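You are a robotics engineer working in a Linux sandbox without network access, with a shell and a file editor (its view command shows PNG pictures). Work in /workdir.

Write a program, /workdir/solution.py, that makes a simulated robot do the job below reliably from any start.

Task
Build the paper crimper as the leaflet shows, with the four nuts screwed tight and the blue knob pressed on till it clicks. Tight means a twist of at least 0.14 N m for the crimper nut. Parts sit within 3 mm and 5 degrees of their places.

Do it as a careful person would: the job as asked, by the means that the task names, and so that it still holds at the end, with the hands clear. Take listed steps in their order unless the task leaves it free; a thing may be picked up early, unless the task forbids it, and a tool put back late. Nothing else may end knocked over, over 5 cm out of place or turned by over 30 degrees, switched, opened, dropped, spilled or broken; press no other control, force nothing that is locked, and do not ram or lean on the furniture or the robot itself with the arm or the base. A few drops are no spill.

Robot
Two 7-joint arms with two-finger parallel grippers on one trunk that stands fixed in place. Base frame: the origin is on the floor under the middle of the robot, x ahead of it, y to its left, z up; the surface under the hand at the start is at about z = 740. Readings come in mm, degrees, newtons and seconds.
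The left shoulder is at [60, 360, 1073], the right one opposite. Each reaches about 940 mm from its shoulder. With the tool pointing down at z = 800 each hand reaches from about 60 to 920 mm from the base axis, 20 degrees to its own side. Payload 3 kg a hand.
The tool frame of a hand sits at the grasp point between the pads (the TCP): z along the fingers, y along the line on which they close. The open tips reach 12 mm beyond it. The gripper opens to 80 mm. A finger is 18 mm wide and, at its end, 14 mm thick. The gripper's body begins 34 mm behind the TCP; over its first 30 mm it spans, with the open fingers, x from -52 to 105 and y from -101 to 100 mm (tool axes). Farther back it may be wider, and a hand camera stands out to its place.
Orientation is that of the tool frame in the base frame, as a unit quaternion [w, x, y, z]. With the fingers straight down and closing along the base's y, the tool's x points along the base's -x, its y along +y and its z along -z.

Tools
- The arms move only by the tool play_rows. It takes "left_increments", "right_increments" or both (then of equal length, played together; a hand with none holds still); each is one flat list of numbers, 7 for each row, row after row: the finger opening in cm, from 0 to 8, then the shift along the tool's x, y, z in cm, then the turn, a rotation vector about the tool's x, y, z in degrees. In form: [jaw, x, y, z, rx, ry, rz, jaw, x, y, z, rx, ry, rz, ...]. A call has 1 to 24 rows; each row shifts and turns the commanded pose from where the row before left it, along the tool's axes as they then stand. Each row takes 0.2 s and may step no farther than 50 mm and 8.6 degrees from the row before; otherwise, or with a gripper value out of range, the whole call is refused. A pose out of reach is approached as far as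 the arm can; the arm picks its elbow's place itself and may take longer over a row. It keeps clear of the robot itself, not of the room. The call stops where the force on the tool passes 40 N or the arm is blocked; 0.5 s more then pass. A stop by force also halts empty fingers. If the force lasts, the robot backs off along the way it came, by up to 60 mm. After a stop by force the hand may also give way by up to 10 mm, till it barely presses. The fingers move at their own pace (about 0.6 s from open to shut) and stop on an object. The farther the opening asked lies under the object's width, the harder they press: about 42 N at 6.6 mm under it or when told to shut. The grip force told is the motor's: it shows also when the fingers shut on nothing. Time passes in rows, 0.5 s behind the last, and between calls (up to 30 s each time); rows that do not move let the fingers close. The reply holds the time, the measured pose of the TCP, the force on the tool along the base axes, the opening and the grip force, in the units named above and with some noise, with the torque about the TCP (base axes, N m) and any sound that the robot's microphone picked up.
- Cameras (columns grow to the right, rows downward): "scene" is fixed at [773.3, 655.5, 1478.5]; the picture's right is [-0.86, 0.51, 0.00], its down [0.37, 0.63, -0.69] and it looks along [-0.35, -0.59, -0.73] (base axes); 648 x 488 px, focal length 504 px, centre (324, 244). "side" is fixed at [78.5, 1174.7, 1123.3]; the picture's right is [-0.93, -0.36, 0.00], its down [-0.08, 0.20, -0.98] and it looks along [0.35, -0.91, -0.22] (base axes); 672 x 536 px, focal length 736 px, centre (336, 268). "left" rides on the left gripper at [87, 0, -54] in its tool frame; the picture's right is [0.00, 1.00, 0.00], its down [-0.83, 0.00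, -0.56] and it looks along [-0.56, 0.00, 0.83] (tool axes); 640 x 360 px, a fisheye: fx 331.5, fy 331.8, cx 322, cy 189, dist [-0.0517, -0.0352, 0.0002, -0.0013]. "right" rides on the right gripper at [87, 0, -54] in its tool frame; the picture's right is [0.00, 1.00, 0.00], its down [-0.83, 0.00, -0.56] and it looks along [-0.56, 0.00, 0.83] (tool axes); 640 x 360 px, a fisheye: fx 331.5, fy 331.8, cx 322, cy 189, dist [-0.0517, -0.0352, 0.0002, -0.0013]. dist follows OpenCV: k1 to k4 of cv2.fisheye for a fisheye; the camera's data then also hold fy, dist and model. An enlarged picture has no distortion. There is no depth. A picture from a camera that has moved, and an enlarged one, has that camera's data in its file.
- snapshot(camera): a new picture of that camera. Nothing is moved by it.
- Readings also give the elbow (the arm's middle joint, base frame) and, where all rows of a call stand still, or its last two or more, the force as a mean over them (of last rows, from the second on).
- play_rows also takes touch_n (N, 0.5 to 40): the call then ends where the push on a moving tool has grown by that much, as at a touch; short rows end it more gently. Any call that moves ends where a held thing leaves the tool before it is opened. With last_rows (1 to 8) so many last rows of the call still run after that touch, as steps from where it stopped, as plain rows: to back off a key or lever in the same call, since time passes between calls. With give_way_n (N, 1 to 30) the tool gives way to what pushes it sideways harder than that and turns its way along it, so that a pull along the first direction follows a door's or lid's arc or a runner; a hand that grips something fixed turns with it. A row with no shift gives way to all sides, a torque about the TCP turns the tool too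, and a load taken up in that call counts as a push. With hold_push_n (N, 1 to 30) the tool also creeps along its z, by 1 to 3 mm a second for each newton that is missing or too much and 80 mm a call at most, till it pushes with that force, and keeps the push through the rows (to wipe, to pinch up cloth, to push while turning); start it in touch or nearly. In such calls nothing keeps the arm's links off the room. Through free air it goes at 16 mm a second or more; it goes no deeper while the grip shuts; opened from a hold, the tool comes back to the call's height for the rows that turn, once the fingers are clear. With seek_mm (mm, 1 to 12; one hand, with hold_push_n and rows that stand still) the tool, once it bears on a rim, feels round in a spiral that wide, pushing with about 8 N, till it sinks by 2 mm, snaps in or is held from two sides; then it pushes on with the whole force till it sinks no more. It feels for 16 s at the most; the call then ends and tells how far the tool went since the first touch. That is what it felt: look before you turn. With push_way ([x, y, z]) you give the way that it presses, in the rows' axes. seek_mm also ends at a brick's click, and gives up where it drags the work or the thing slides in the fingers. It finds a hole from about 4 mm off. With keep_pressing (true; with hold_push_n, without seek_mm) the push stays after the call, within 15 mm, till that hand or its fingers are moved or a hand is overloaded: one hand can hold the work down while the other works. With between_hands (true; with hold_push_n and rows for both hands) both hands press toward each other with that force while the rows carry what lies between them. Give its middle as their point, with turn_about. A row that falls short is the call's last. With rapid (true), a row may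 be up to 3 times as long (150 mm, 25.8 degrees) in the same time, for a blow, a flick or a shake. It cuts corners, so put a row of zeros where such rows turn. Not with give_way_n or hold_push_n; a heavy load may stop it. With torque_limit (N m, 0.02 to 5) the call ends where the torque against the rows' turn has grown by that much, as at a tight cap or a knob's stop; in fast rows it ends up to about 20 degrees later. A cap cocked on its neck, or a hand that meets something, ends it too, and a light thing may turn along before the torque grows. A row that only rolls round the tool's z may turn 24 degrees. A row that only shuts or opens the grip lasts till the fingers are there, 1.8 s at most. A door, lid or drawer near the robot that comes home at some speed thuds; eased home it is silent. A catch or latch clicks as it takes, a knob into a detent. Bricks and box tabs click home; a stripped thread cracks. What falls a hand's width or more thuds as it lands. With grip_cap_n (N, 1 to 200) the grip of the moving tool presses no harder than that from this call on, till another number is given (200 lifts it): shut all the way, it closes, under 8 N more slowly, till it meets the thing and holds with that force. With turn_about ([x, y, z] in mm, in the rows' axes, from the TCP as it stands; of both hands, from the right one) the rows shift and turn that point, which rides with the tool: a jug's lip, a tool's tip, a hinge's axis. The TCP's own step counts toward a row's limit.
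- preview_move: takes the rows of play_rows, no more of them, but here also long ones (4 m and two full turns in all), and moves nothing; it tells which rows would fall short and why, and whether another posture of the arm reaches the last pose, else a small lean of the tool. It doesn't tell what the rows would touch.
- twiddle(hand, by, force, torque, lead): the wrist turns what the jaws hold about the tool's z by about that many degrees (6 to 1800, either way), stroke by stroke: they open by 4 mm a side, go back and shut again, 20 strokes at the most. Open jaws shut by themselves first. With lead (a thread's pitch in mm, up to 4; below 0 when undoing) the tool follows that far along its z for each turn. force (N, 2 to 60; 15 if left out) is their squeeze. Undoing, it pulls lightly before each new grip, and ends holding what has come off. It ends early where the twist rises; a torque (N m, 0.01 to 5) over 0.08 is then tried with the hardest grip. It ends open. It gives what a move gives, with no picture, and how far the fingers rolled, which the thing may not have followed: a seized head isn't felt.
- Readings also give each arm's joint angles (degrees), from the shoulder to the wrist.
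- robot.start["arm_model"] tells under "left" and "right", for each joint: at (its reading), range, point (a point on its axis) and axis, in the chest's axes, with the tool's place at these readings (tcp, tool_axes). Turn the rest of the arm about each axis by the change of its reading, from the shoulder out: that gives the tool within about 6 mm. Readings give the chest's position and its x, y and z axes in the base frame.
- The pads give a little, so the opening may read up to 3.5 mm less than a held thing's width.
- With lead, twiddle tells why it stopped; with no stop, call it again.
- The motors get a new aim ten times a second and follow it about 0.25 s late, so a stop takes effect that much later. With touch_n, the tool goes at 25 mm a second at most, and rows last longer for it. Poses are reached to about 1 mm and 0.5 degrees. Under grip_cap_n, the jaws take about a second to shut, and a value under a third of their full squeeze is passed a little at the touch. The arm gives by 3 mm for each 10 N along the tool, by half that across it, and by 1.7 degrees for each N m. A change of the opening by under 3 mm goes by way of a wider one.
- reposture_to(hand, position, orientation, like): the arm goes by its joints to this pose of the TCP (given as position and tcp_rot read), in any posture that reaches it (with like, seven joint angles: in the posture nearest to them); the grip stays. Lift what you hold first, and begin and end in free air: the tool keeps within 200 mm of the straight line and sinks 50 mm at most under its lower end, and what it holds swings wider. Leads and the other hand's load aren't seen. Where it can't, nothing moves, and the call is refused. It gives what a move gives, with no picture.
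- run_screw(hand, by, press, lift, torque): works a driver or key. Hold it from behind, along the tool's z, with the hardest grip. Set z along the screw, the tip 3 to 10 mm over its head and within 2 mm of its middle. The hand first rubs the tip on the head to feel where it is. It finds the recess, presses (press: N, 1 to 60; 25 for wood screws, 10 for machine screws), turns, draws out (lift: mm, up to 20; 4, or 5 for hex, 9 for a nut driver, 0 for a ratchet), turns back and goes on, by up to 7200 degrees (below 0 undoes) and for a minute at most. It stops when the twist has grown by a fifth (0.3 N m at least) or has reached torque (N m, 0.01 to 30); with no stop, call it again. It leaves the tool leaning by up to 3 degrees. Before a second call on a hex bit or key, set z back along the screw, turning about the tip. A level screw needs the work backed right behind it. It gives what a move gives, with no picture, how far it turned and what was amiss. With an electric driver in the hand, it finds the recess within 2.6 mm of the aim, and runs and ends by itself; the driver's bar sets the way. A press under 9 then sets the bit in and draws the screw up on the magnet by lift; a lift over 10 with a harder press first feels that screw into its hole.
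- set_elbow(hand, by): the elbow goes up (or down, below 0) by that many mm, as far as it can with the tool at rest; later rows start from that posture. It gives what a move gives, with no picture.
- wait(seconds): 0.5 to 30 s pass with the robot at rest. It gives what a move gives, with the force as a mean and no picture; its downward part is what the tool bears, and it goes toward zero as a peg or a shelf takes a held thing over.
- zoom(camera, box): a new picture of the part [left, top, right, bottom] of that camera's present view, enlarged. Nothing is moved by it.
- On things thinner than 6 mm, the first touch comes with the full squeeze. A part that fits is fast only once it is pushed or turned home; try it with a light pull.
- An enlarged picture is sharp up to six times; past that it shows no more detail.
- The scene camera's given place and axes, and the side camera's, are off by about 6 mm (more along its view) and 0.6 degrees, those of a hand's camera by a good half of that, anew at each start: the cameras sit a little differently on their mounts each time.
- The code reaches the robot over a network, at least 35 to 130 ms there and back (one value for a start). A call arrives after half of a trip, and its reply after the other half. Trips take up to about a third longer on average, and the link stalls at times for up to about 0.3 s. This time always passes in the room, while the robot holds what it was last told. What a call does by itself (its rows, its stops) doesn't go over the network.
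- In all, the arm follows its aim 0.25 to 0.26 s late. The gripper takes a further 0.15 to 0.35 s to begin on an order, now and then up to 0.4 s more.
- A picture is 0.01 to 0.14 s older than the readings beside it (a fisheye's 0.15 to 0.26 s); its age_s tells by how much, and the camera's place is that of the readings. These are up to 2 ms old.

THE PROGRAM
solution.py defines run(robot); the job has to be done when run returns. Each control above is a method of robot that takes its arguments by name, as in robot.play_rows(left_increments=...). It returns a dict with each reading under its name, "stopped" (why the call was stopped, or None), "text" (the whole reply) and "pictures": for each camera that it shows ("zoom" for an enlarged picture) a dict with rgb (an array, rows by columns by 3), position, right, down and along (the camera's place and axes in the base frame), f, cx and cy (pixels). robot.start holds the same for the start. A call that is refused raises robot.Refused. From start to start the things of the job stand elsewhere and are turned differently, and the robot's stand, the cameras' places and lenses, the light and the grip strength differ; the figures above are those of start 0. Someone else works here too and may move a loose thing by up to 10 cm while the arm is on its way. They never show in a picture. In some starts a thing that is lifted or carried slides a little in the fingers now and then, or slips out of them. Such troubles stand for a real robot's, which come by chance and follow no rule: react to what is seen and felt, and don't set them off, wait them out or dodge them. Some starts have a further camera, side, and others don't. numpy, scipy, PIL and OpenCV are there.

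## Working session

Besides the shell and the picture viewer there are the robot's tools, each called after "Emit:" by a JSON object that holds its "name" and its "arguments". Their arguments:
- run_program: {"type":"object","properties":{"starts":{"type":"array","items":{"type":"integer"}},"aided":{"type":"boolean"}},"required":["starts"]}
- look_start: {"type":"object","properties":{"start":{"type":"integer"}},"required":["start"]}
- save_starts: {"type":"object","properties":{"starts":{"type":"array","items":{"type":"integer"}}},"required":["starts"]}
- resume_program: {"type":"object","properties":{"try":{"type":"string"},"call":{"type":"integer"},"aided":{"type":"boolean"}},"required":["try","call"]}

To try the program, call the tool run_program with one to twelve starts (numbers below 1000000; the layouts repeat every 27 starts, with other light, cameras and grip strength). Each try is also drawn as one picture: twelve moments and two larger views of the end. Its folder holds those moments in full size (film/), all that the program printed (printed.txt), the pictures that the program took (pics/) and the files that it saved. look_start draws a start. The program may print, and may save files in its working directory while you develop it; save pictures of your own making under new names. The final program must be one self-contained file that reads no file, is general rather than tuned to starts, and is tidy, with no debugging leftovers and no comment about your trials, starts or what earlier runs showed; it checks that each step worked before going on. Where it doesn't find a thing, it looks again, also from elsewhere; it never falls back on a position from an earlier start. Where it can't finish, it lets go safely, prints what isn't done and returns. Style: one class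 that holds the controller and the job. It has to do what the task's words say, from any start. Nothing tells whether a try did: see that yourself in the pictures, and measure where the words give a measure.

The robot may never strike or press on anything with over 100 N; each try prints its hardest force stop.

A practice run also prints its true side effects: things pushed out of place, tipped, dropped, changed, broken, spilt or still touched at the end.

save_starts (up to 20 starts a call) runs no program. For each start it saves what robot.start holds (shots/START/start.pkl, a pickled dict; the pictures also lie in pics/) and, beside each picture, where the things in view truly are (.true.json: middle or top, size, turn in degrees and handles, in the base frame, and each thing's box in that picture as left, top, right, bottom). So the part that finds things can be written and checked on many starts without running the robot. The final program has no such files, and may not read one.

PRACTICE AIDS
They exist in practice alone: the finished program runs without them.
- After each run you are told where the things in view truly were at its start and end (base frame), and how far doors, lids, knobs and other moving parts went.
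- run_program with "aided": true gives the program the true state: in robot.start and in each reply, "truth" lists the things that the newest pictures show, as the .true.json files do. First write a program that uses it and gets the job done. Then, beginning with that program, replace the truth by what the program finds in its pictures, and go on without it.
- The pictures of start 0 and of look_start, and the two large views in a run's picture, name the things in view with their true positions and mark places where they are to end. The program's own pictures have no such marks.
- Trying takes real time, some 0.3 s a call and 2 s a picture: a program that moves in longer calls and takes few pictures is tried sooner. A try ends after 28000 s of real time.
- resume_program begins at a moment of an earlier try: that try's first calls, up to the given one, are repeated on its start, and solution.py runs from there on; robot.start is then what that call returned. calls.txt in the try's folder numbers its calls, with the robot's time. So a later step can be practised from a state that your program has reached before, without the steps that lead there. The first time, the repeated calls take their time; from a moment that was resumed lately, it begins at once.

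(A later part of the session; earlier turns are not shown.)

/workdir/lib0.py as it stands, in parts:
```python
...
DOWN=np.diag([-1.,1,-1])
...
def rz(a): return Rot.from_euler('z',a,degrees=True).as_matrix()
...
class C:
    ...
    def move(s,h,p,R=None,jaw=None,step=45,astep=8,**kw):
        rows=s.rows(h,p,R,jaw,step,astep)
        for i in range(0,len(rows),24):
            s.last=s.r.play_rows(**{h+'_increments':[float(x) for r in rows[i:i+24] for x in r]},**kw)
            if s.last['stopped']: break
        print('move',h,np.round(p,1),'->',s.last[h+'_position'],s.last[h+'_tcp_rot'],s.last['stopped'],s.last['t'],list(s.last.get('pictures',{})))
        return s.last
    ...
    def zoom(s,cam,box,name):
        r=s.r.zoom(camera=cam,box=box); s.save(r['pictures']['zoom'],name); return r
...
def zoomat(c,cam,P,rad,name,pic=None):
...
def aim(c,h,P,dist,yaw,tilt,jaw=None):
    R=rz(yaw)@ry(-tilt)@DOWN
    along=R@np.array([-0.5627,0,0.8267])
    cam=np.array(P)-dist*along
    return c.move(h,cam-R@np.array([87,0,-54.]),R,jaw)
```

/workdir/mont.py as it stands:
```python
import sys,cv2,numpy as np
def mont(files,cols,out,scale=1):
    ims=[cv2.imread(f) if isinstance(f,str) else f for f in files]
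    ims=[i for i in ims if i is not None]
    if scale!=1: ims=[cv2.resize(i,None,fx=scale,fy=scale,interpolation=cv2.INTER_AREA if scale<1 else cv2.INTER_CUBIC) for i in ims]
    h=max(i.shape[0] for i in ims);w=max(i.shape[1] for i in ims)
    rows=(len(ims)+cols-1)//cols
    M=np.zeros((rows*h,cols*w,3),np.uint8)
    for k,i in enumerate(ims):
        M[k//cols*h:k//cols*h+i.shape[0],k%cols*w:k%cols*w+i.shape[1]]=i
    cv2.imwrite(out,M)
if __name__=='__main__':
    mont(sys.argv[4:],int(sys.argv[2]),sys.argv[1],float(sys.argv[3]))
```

Emit:
{"name": "run_program", "arguments": {"starts": [0]}}

```text
start 0: the program ran to its end; ended at 31 s after 57 calls; force stops 0; side effects: none; picture: runs/004_start0/film.png
truly, at the start (base frame, mm): lower bearing middle [434.0, 193.0, 761.0], turned 70.0 degrees; lower bearing middle [582.0, 190.0, 761.0], turned 96.0 degrees; drive roller middle [438.0, -328.0, 768.0], turned -177.0 degrees; middle bearing middle [436.0, -31.0, 762.0], turned -120.0 degrees; middle bearing middle [365.0, 261.0, 753.0], turned 177.0 degrees; top roller middle [508.0, -315.0, 768.0], turned -179.0 degrees; bearing cap middle [427.0, 81.0, 757.0], turned 93.0 degrees; bearing cap middle [727.0, 335.0, 748.0], turned 130.0 degrees; crimper nut middle [658.0, 211.0, 756.0], turned -2.0 degrees; crimper nut middle [427.0, 311.0, 750.0], turned 7.0 degrees; crimper nut middle [549.0, 46.0, 756.0], turned -175.0 degrees; crimper nut middle [410.0, -94.0, 756.0], turned 179.0 degrees; winding knob middle [637.0, -202.0, 764.0], turned -59.0 degrees; crimper base middle [548.0, -80.0, 798.0], turned -90.0 degrees; paper crimper board middle [548.0, -80.0, 755.0], turned -90.0 degrees; paper crimper leaflet middle [810.0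, -68.0, 873.0], turned -90.0 degrees
truly, at the end (base frame, mm): lower bearing middle [434.0, 193.0, 761.0], turned 70.0 degrees; lower bearing middle [582.0, 190.0, 761.0], turned 96.0 degrees; drive roller middle [438.0, -328.0, 768.0], turned -177.0 degrees; middle bearing middle [436.0, -31.0, 762.0], turned -120.0 degrees; middle bearing middle [365.0, 261.0, 753.0], turned 177.0 degrees; top roller middle [508.0, -315.0, 768.0], turned -179.0 degrees; bearing cap middle [427.0, 81.0, 757.0], turned 93.0 degrees; bearing cap middle [727.0, 335.0, 748.0], turned 130.0 degrees; crimper nut middle [658.0, 211.0, 756.0], turned -2.0 degrees; crimper nut middle [427.0, 311.0, 750.0], turned 7.0 degrees; crimper nut middle [549.0, 46.0, 756.0], turned -175.0 degrees; crimper nut middle [410.0, -94.0, 756.0], turned 179.0 degrees; winding knob middle [637.0, -202.0, 764.0], turned -59.0 degrees; crimper base middle [548.0, -80.0, 798.0], turned -90.0 degrees; paper crimper board middle [548.0, -80.0, 755.0], turned -90.0 degrees; paper crimper leaflet middle [810.0, -68.0, 873.0], turned -90.0 degrees
cy of its own 1622.3
gear1 [478, 137, 579, 239] 3.41 times; it has an f, cx and cy of its own 1128.9
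gear2 [454, 219, 541, 306] 4.26 times; it has an f, cx and cy of its own 1411.3
shaft2 [318, 222, 418, 322] 5.59 times; it has an f, cx and cy of its own 1853.1
move right [ 448 -400  950] -> [448.9, -399.3, 948.9] [0.001, 0.003, 1.0, -0.001] None 10.3 []
move right [ 428.7 -452.7  868.9] -> [430.4, -453.6, 870.0] [0.099, -0.641, 0.756, 0.086] None 13.1 []
shaft3 [268, 129, 383, 245] 5.38 times; it has an f, cx and cy of its own 1783.9
shaft4 [182, 167, 281, 266] 5.66 times; it has an f, cx and cy of its own 1875.0
move right [ 448 -400 1000] -> [448.0, -398.4, 998.8] [0.0, 0.003, 1.0, -0.004] None 16.3 []
move left [417.4 193.  837.6] -> [417.6, 192.3, 836.5] [0.088, 0.001, 0.996, 0.002] None 17.9 []
lower [225, 95, 414, 283] 3.17 times; it has an f, cx and cy of its own 1050.2
move left [410.4 311.  826.6] -> [409.4, 311.7, 825.3] [0.088, -0.001, 0.996, -0.002] None 19.5 []
nutside [267, 138, 370, 242] 6.04 times; it has an f, cx and cy of its own 2000.7
move left [418.7 325.4 826.6] -> [419.5, 325.5, 828.5] [0.074, 0.5, 0.862, -0.042] None 21.9 []
nutside2 [266, 135, 369, 237] 6.10 times; it has an f, cx and cy of its own 2020.5
move left [356.7 275.4 829.6] -> [358.8, 274.4, 828.7] [0.075, 0.496, 0.864, -0.045] None 24.7 []
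mid [223, 93, 411, 281] 3.17 times; it has an f, cx and cy of its own 1052.5
move left [410.4  81.  833.6] -> [407.6, 83.0, 834.8] [0.088, -0.003, 0.996, 0.001] None 27.4 []
cap [223, 97, 407, 281] 3.25 times; it has an f, cx and cy of its own 1077.1
move left [500 100 950] -> [502.5, 97.8, 950.7] [-0.001, 0.003, 1.0, -0.004] None 29.1 []
move left [518.5  46.  846.9] -> [516.8, 46.0, 845.3] [0.088, 0.001, 0.996, 0.003] None 30.2 []
nut [271, 145, 364, 237] 6.77 times; it has an f, cx and cy of its own 2245.3
post [88, 250, 191, 353] 2.90 times; it has an f, cx and cy of its own 961.4
side0 [291, 249, 358, 316] 8.00 times; it has an f, cx and cy of its own 5890.6
side1 [275, 338, 378, 441] 5.20 times; it has an f, cx and cy of its own 3831.7
side2 [170, 300, 257, 387] 6.16 times; it has an f, cx and cy of its own 4536.4
side3 [83, 323, 175, 414] 5.89 times; it has an f, cx and cy of its own 4337.0
side4 [219, 298, 307, 386] 6.09 times; it has an f, cx and cy of its own 4484.9
side5 [331, 330, 432, 431] 5.31 times; it has an f, cx and cy of its own 3907.6
side6 [307, 244, 381, 319] 7.15 times; it has an f, cx and cy of its own 5262.3
```

```bash
cd /workdir; python3 - <<'E'
import cv2,numpy as np
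from mont import mont
D='runs/004_start0/'
mont([cv2.imread(D+f'leaf{k}.png')[::-1,::-1].copy() for k in range(10)],4,'v/a.png',0.78)
mont([D+x+'.png' for x in ('knob','shaft1','gear1','gear2','shaft2','shaft3','shaft4','lower','nutside')],3,'v/b.png')
mont([D+x+'.png' for x in ('nutside2','mid','cap','nut','post')]+[D+f'side{k}.png' for k in range(7)],4,'v/c.png',0.75)
E
```

```text
(no output)
```

View /workdir/v/a.png

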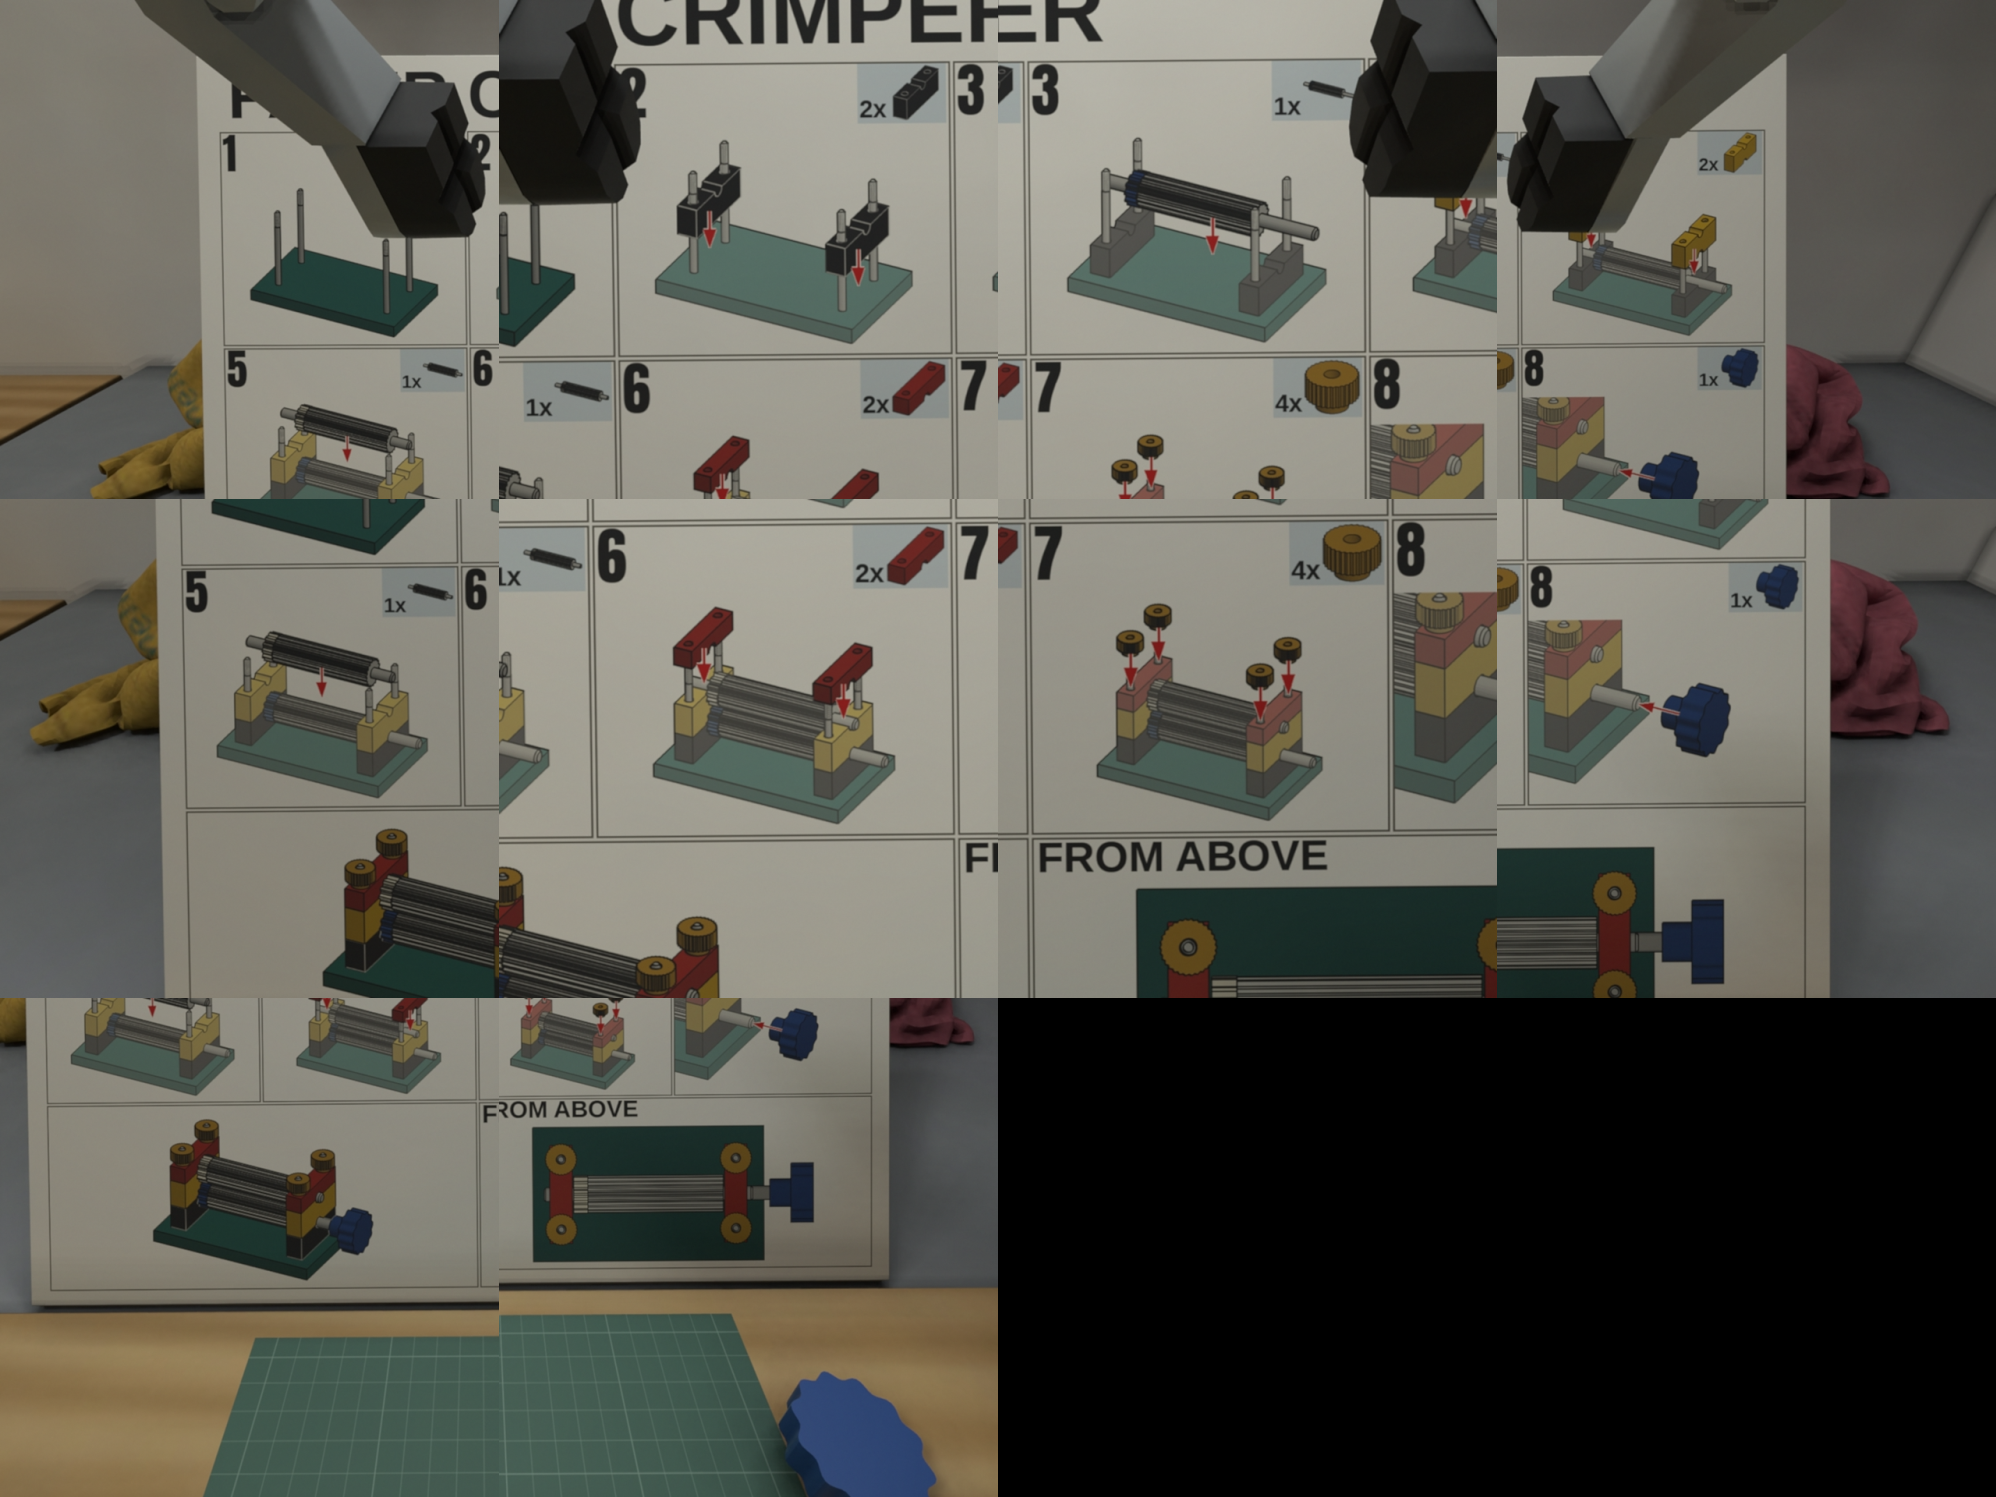

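View /workdir/v/b.png

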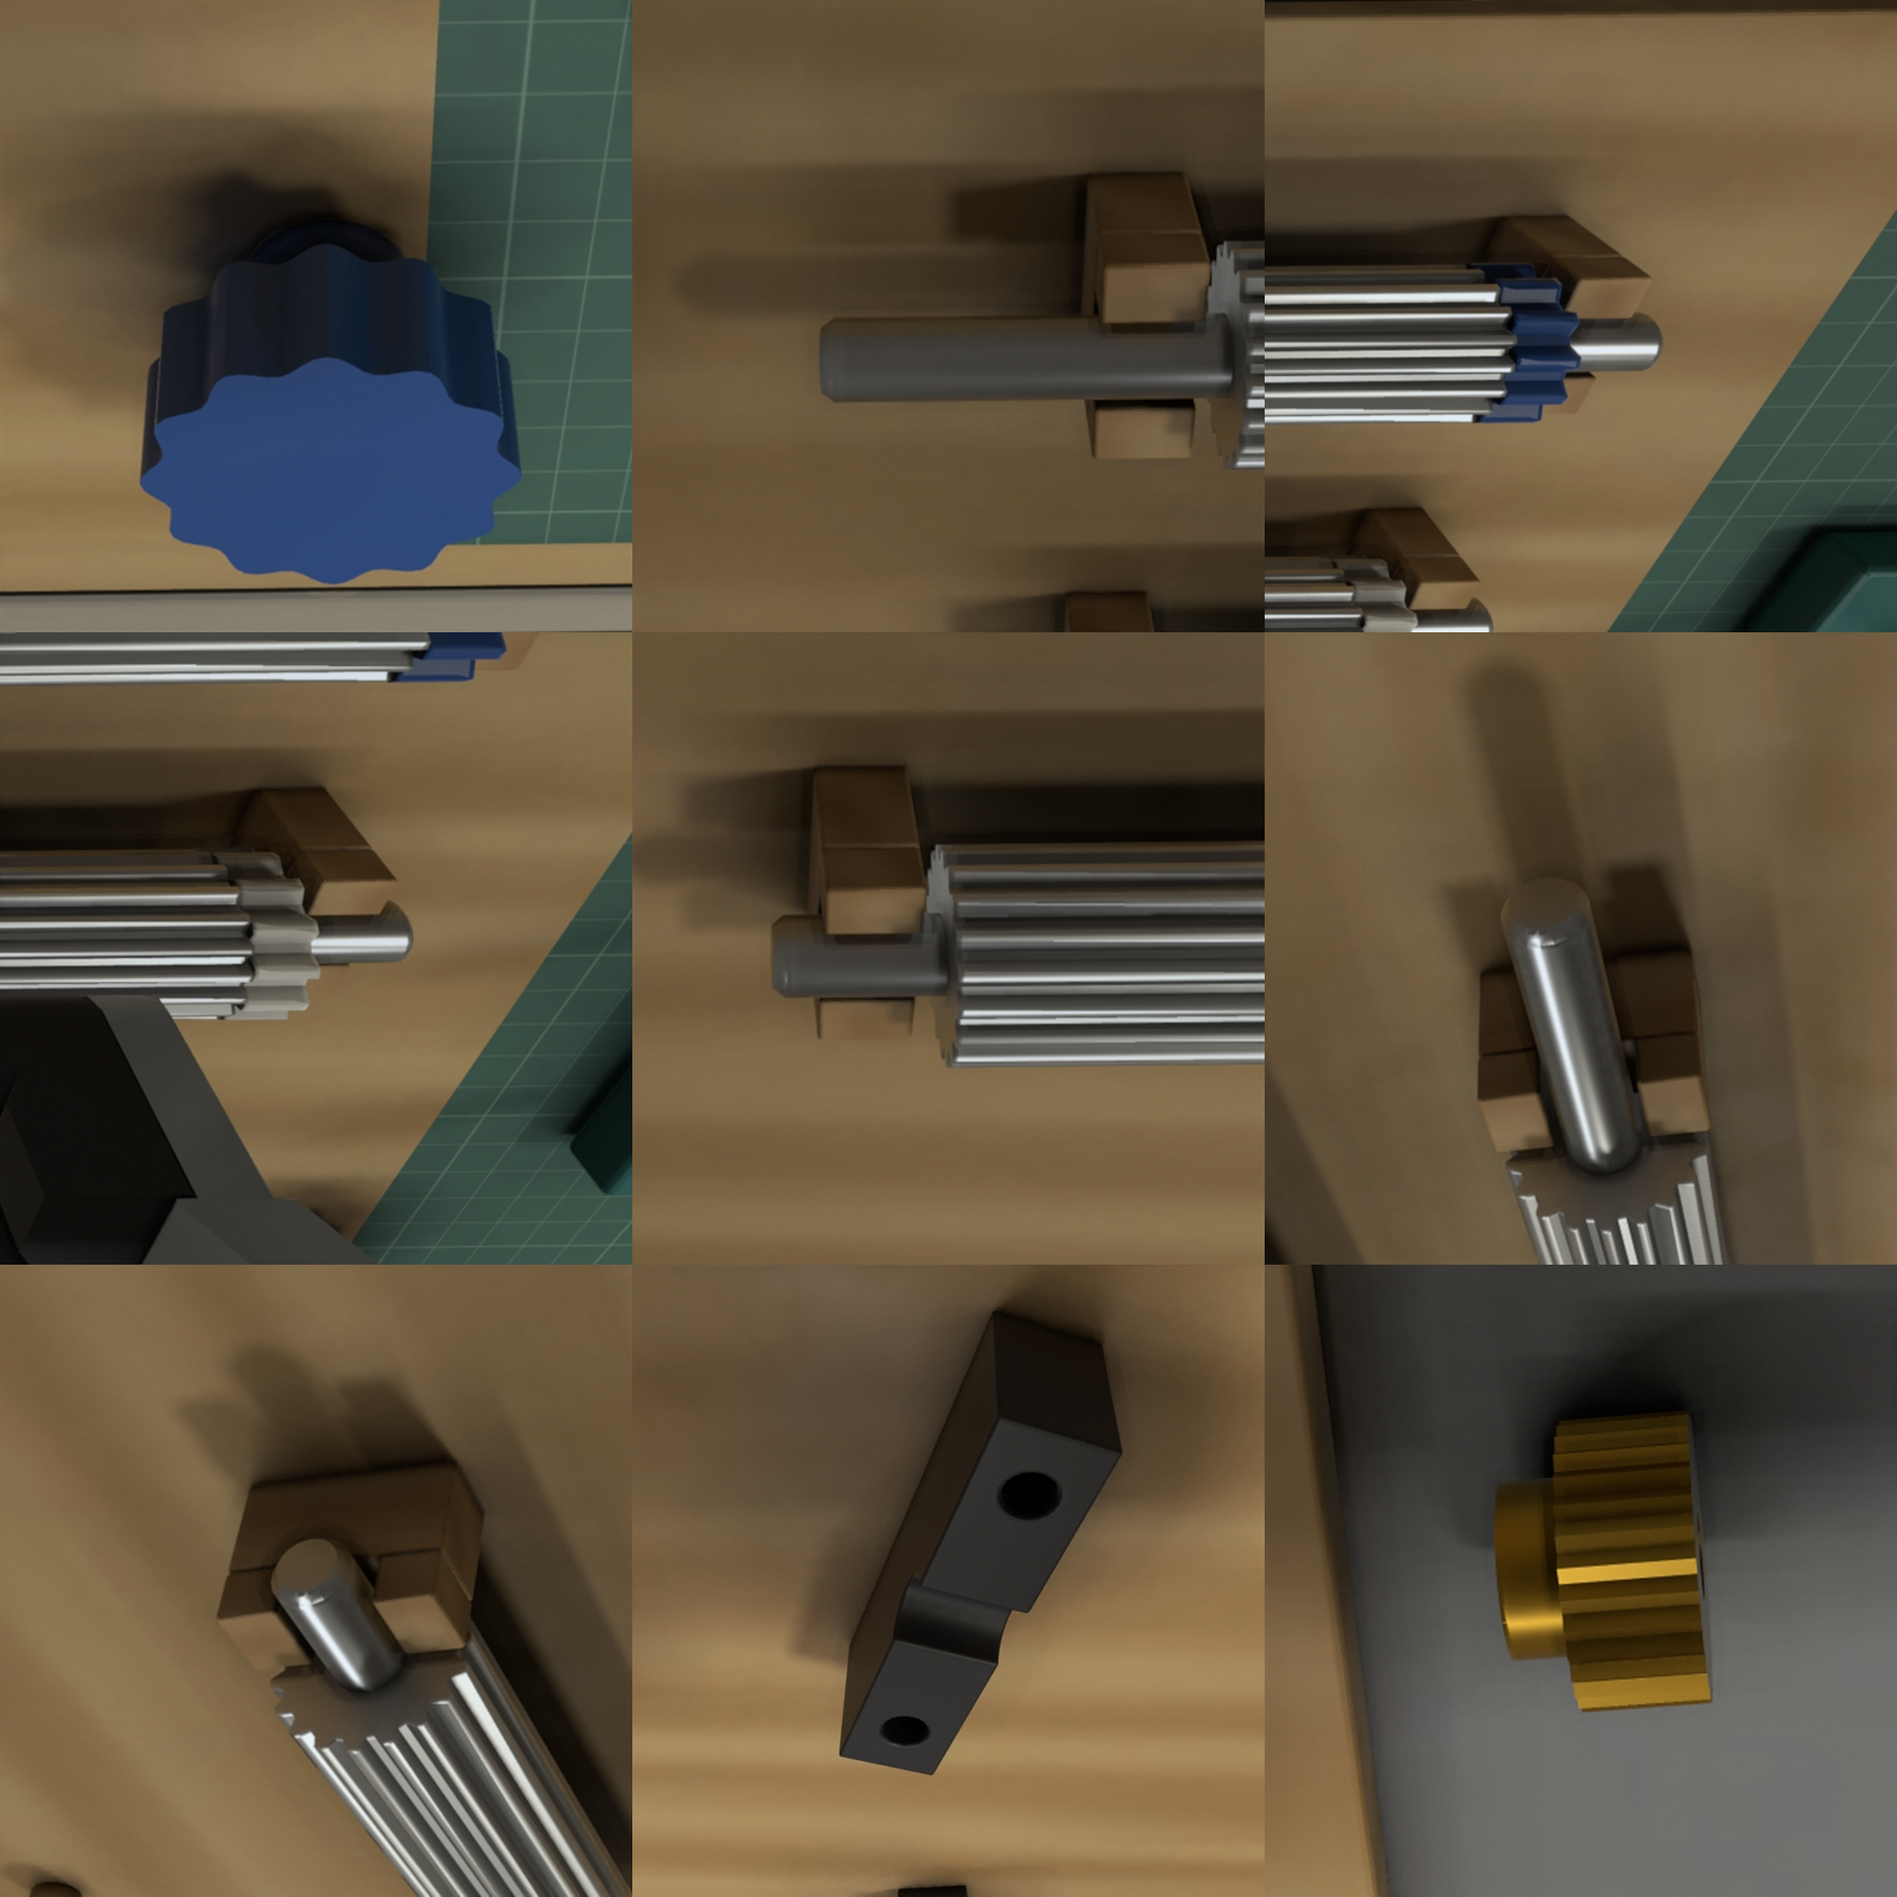

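View /workdir/v/c.png

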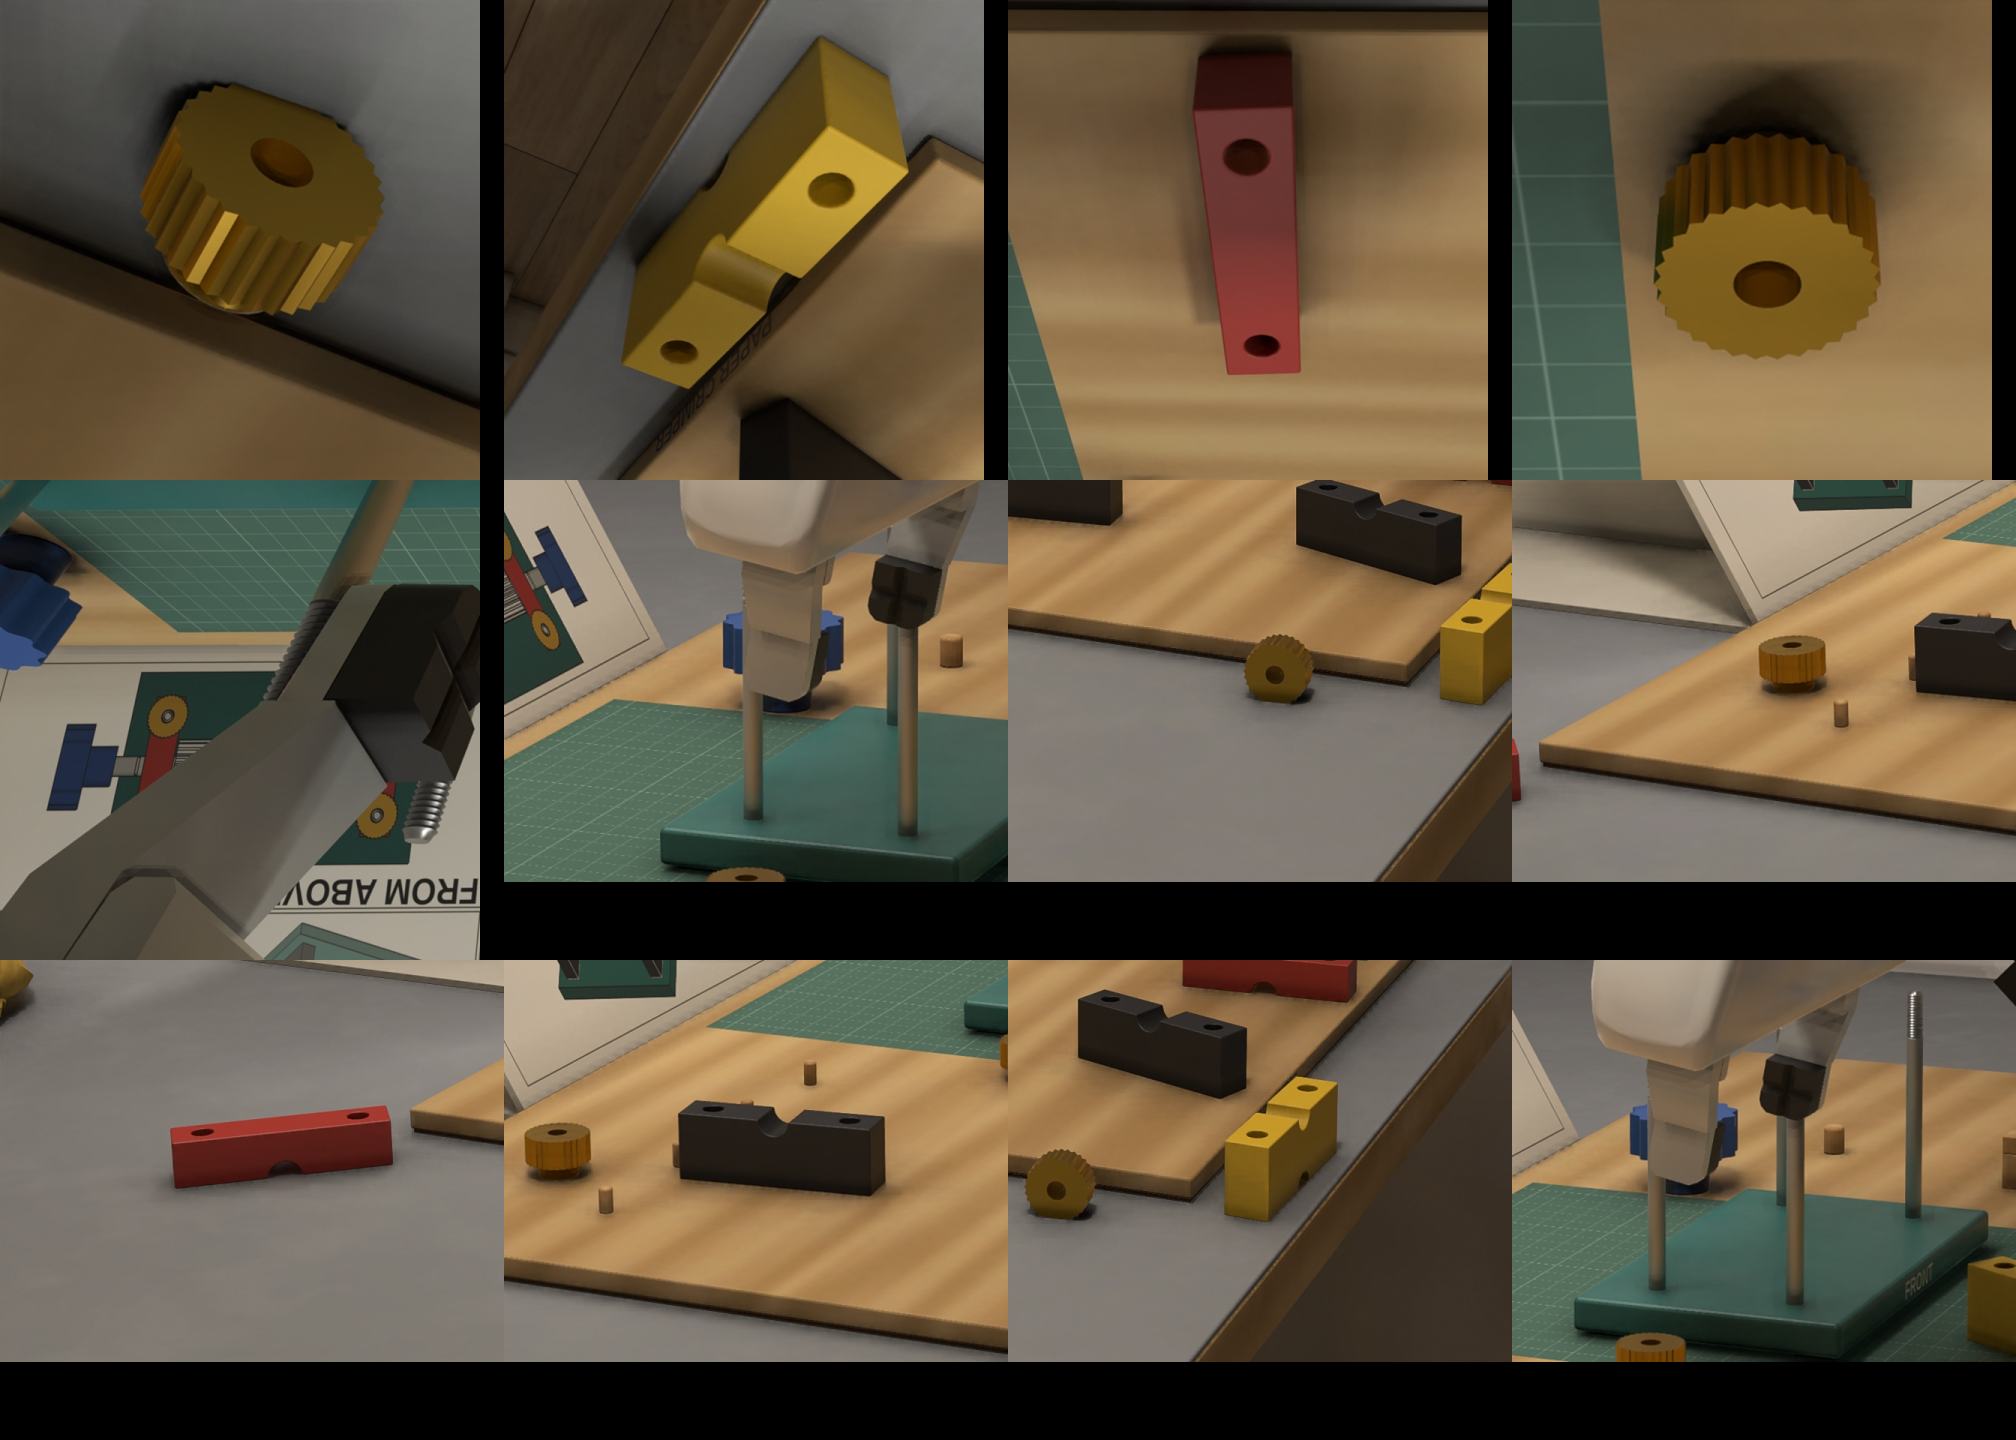

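```bash
cd /workdir; cat lib0.py > solution.py; cat >> solution.py <<'E'
def run(robot):
    c=C(robot)
    b=[t for t in robot.start['truth'] if t['name']=='crimper base'][0]['centre']
    log=[]
    for h,o,sg in (('left','right',1),('right','left',-1)):
        c.move(o,[400,-sg*480,1030],DOWN)
        c.move(h,[b[0]-50,b[1],1030],DOWN)
        for k,(yaw,tilt,dist) in enumerate([(0,0,200),(0,-30,200),(0,-10,280),(50,-10,200),(90,-10,220),(-50,-10,200),(-90,-10,220),(0,20,200)]):
            r=aim(c,h,[b[0],b[1],847],dist,yaw,tilt)
            r=c.last=robot.wait(seconds=0.5)
            z=c.zoom(h,[322-150,189-150,322+150,189+150],f'{h}{k}')
            log.append((h,k,{a:v for a,v in r.items() if a not in('truth','pictures')}))
        c.move(h,[b[0]-50,b[1],1030],DOWN)
    pickle.dump(log,open('log.pkl','wb'))
    c.move('right',[400,-480,1030],DOWN)
    c.move('left',[500,300,950],DOWN)
    zoomat(c,'side',[480,300,1000],150,'g0')
    c.move('left',[500,300,950],rz(70)@DOWN)
    zoomat(c,'side',[480,300,1000],150,'g1')
    c.move('left',[500,300,950],rz(20)@DOWN,jaw=20)
    zoomat(c,'side',[480,300,1000],150,'g2')
    c.move('left',[500,300,950],rz(-70)@DOWN,jaw=20)
    zoomat(c,'side',[480,300,1000],150,'g3')
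E
```

```text
(no output)
```

Emit:
{"name": "run_program", "arguments": {"starts": [0,4], "aided": true}}

```text
start 0: the program ran to its end; ended at 82 s after 67 calls; force stops 0; side effects: none; picture: runs/005_start0/film.png
truly, at the start (base frame, mm): lower bearing middle [434.0, 193.0, 761.0], turned 70.0 degrees; lower bearing middle [582.0, 190.0, 761.0], turned 96.0 degrees; drive roller middle [438.0, -328.0, 768.0], turned -177.0 degrees; middle bearing middle [436.0, -31.0, 762.0], turned -120.0 degrees; middle bearing middle [365.0, 261.0, 753.0], turned 177.0 degrees; top roller middle [508.0, -315.0, 768.0], turned -179.0 degrees; bearing cap middle [427.0, 81.0, 757.0], turned 93.0 degrees; bearing cap middle [727.0, 335.0, 748.0], turned 130.0 degrees; crimper nut middle [658.0, 211.0, 756.0], turned -2.0 degrees; crimper nut middle [427.0, 311.0, 750.0], turned 7.0 degrees; crimper nut middle [549.0, 46.0, 756.0], turned -175.0 degrees; crimper nut middle [410.0, -94.0, 756.0], turned 179.0 degrees; winding knob middle [637.0, -202.0, 764.0], turned -59.0 degrees; crimper base middle [548.0, -80.0, 798.0], turned -90.0 degrees; paper crimper board middle [548.0, -80.0, 755.0], turned -90.0 degrees; paper crimper leaflet middle [810.0, -68.0, 873.0], turned -90.0 degrees
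truly, at the end (base frame, mm): lower bearing middle [434.0, 193.0, 761.0], turned 70.0 degrees; lower bearing middle [582.0, 190.0, 761.0], turned 96.0 degrees; drive roller middle [438.0, -328.0, 768.0], turned -177.0 degrees; middle bearing middle [436.0, -31.0, 762.0], turned -120.0 degrees; middle bearing middle [365.0, 261.0, 753.0], turned 177.0 degrees; top roller middle [508.0, -315.0, 768.0], turned -179.0 degrees; bearing cap middle [427.0, 81.0, 757.0], turned 93.0 degrees; bearing cap middle [727.0, 335.0, 748.0], turned 130.0 degrees; crimper nut middle [658.0, 211.0, 756.0], turned -2.0 degrees; crimper nut middle [427.0, 311.0, 750.0], turned 7.0 degrees; crimper nut middle [549.0, 46.0, 756.0], turned -175.0 degrees; crimper nut middle [410.0, -94.0, 756.0], turned 179.0 degrees; winding knob middle [637.0, -202.0, 764.0], turned -59.0 degrees; crimper base middle [548.0, -80.0, 798.0], turned -90.0 degrees; paper crimper board middle [548.0, -80.0, 755.0], turned -90.0 degrees
  -80.  1034. ] -> [508.3, -80.4, 1035.2] [-0.089, 0.002, 0.996, -0.002] None 11.9 []
move left [544.3 -84.5 961.1] -> [545.1, -83.9, 959.8] [-0.079, -0.422, 0.902, -0.034] None 15.8 []
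move left [548.  -94.  979.3] -> [548.0, -94.1, 979.0] [0.064, 0.707, -0.702, 0.064] None 18.7 []
move left [544.3 -75.5 961.1] -> [545.3, -76.0, 960.8] [-0.082, 0.424, 0.901, 0.036] None 24.1 []
move left [548.  -66.  979.3] -> [547.6, -66.0, 978.8] [-0.062, 0.704, 0.705, 0.062] None 27.1 []
move left [485.9 -80.  942.9] -> [485.8, -79.6, 943.4] [0.176, 0.0, 0.984, 0.0] None 31.2 []
move left [ 498.  -80. 1030.] -> [498.2, -80.0, 1030.8] [-0.002, -0.001, 1.0, 0.002] None 33.6 []
move left [ 400  480 1030] -> [399.7, 477.5, 1026.3] [0.001, 0.0, 1.0, -0.002] None 36.8 []
move right [ 498.  -80. 1030.] -> [497.4, -80.6, 1032.2] [0.0, -0.001, 1.0, 0.0] None 40.1 []
move right [522.5 -80.  958.3] -> [521.9, -78.5, 959.2] [0.0, 0.0, 1.0, 0.0] None 41.8 []
move right [581.6 -80.  956.2] -> [582.2, -80.8, 952.7] [-0.259, 0.002, 0.966, 0.001] None 44.5 []
move right [ 509.3  -80.  1034. ] -> [511.2, -79.3, 1034.1] [-0.087, 0.0, 0.996, 0.0] None 47.7 []
move right [544.3 -84.5 961.1] -> [544.7, -85.2, 962.4] [-0.08, -0.422, 0.902, -0.035] None 51.7 []
move right [548.  -94.  979.3] -> [547.1, -92.9, 979.4] [0.062, 0.705, -0.704, 0.062] None 54.5 []
move right [544.3 -75.5 961.1] -> [543.2, -75.6, 960.5] [-0.078, 0.42, 0.903, 0.035] None 59.9 []
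move right [548.  -66.  979.3] -> [548.9, -66.9, 979.7] [-0.062, 0.705, 0.704, 0.062] None 62.9 []
move right [485.9 -80.  942.9] -> [485.7, -78.5, 942.9] [0.174, 0.001, 0.985, 0.002] None 67.0 []
move right [ 498.  -80. 1030.] -> [497.5, -80.8, 1030.7] [-0.001, -0.001, 1.0, -0.001] None 69.4 []
move right [ 400 -480 1030] -> [399.7, -477.6, 1029.4] [0.0, -0.001, 1.0, 0.0] None 72.0 []
move left [500 300 950] -> [499.6, 300.8, 949.4] [-0.001, -0.001, 1.0, 0.001] None 73.5 []
g0 [177, 87, 405, 315] 2.35 times; it has an f, cx and cy of its own 1731.0
move left [500 300 950] -> [500.3, 301.3, 952.1] [-0.002, -0.574, 0.819, -0.002] None 76.3 []
g1 [177, 87, 405, 315] 2.35 times; it has an f, cx and cy of its own 1731.0
move left [500 300 950] -> [499.3, 299.6, 949.9] [0.0, -0.172, 0.985, 0.0] None 78.5 []
g2 [177, 87, 405, 315] 2.35 times; it has an f, cx and cy of its own 1731.0
move left [500 300 950] -> [500.2, 300.1, 951.0] [-0.001, 0.573, 0.82, -0.001] None 81.7 []
g3 [177, 87, 405, 315] 2.35 times; it has an f, cx and cy of its own 1731.0

start 4: the program ran to its end; ended at 86 s after 67 calls; force stops 0; side effects: none; picture: runs/005_start4/film.png
truly, at the start (base frame, mm): lower bearing middle [529.0, 121.0, 761.0], turned 95.0 degrees; lower bearing middle [700.0, 218.0, 761.0], turned -34.0 degrees; drive roller middle [438.0, -328.0, 768.0], turned -177.0 degrees; middle bearing middle [442.0, 73.0, 762.0], turned -117.0 degrees; middle bearing middle [605.0, 277.0, 762.0], turned -81.0 degrees; top roller middle [508.0, -315.0, 768.0], turned -179.0 degrees; bearing cap middle [760.0, 309.0, 748.0], turned 101.0 degrees; bearing cap middle [669.0, 6.0, 757.0], turned -155.0 degrees; crimper nut middle [363.0, 125.0, 747.0], turned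 -67.0 degrees; crimper nut middle [504.0, 64.0, 756.0], turned -62.0 degrees; crimper nut middle [377.0, 5.0, 747.0], turned -14.0 degrees; crimper nut middle [526.0, 281.0, 756.0], turned -8.0 degrees; winding knob middle [627.0, -318.0, 764.0], turned 50.0 degrees; crimper base middle [548.0, -80.0, 798.0], turned -90.0 degrees; paper crimper board middle [548.0, -80.0, 755.0], turned -90.0 degrees; paper crimper leaflet middle [808.0, -80.0, 873.0], turned -90.0 degrees
truly, at the end (base frame, mm): lower bearing middle [529.0, 121.0, 761.0], turned 95.0 degrees; lower bearing middle [700.0, 218.0, 761.0], turned -34.0 degrees; drive roller middle [438.0, -328.0, 768.0], turned -177.0 degrees; middle bearing middle [442.0, 73.0, 762.0], turned -117.0 degrees; middle bearing middle [605.0, 277.0, 762.0], turned -81.0 degrees; top roller middle [508.0, -315.0, 768.0], turned -179.0 degrees; bearing cap middle [760.0, 309.0, 748.0], turned 101.0 degrees; bearing cap middle [669.0, 6.0, 757.0], turned -155.0 degrees; crimper nut middle [363.0, 125.0, 747.0], turned -67.0 degrees; crimper nut middle [504.0, 64.0, 756.0], turned -62.0 degrees; crimper nut middle [377.0, 5.0, 747.0], turned -14.0 degrees; crimper nut middle [526.0, 281.0, 756.0], turned -8.0 degrees; winding knob middle [627.0, -318.0, 764.0], turned 50.0 degrees; crimper base middle [548.0, -80.0, 798.0], turned -90.0 degrees; paper crimper board middle [548.0, -80.0, 755.0], turned -90.0 degrees
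1034. ] -> [510.3, -80.6, 1034.4] [-0.089, -0.002, 0.996, -0.003] None 10.8 []
move left [544.3 -84.5 961.1] -> [543.9, -82.6, 961.4] [-0.081, -0.421, 0.903, -0.035] None 14.1 []
move left [548.  -94.  979.3] -> [546.8, -94.5, 978.6] [0.062, 0.706, -0.703, 0.062] None 17.5 []
move left [544.3 -75.5 961.1] -> [544.5, -76.3, 960.9] [-0.08, 0.419, 0.904, 0.036] None 23.1 []
move left [548.  -66.  979.3] -> [548.1, -65.6, 979.6] [-0.06, 0.706, 0.702, 0.063] None 26.3 []
move left [485.9 -80.  942.9] -> [486.2, -79.9, 943.9] [0.174, -0.002, 0.985, -0.001] None 30.6 []
move left [ 498.  -80. 1030.] -> [496.5, -81.1, 1027.6] [0.001, -0.002, 1.0, 0.002] None 33.1 []
move left [ 400  480 1030] -> [406.3, 481.2, 1031.5] [0.0, 0.003, 1.0, -0.001] None 37.1 []
move right [ 498.  -80. 1030.] -> [498.5, -82.3, 1031.1] [0.0, 0.0, 1.0, 0.0] None 40.5 []
move right [522.5 -80.  958.3] -> [522.1, -78.9, 959.6] [0.0, 0.0, 1.0, 0.0] None 42.2 []
move right [581.6 -80.  956.2] -> [580.8, -79.3, 955.4] [-0.258, 0.0, 0.966, 0.0] None 45.1 []
move right [ 509.3  -80.  1034. ] -> [511.1, -80.4, 1033.5] [-0.087, 0.002, 0.996, 0.0] None 48.4 []
move right [544.3 -84.5 961.1] -> [542.6, -84.2, 960.8] [-0.081, -0.423, 0.902, -0.034] None 52.5 []
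move right [548.  -94.  979.3] -> [547.6, -93.3, 979.8] [0.062, 0.704, -0.704, 0.064] None 55.4 []
move right [544.3 -75.5 961.1] -> [544.1, -77.0, 961.3] [-0.078, 0.423, 0.902, 0.036] None 60.9 []
move right [548.  -66.  979.3] -> [548.9, -64.4, 979.2] [-0.065, 0.706, 0.703, 0.063] None 63.8 []
move right [485.9 -80.  942.9] -> [485.0, -79.8, 943.0] [0.175, -0.001, 0.985, -0.002] None 68.2 []
move right [ 498.  -80. 1030.] -> [498.3, -79.7, 1031.3] [0.002, 0.001, 1.0, -0.002] None 70.7 []
move right [ 400 -480 1030] -> [401.6, -478.9, 1027.7] [-0.003, -0.002, 1.0, -0.002] None 74.1 []
move left [500 300 950] -> [497.8, 300.8, 950.7] [-0.001, -0.002, 1.0, 0.002] None 76.5 []
g0 [90, 190, 272, 372] 2.95 times; it has an f, cx and cy of its own 2168.5
move left [500 300 950] -> [499.3, 298.9, 948.8] [0.002, -0.572, 0.82, -0.004] None 80.0 []
g1 [90, 190, 272, 372] 2.95 times; it has an f, cx and cy of its own 2168.5
move left [500 300 950] -> [500.5, 300.1, 950.0] [-0.003, -0.173, 0.985, 0.0] None 82.5 []
g2 [90, 190, 272, 372] 2.95 times; it has an f, cx and cy of its own 2168.5
move left [500 300 950] -> [499.5, 300.7, 949.4] [-0.001, 0.574, 0.819, 0.003] None 85.9 []
g3 [90, 190, 272, 372] 2.95 times; it has an f, cx and cy of its own 2168.5
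```

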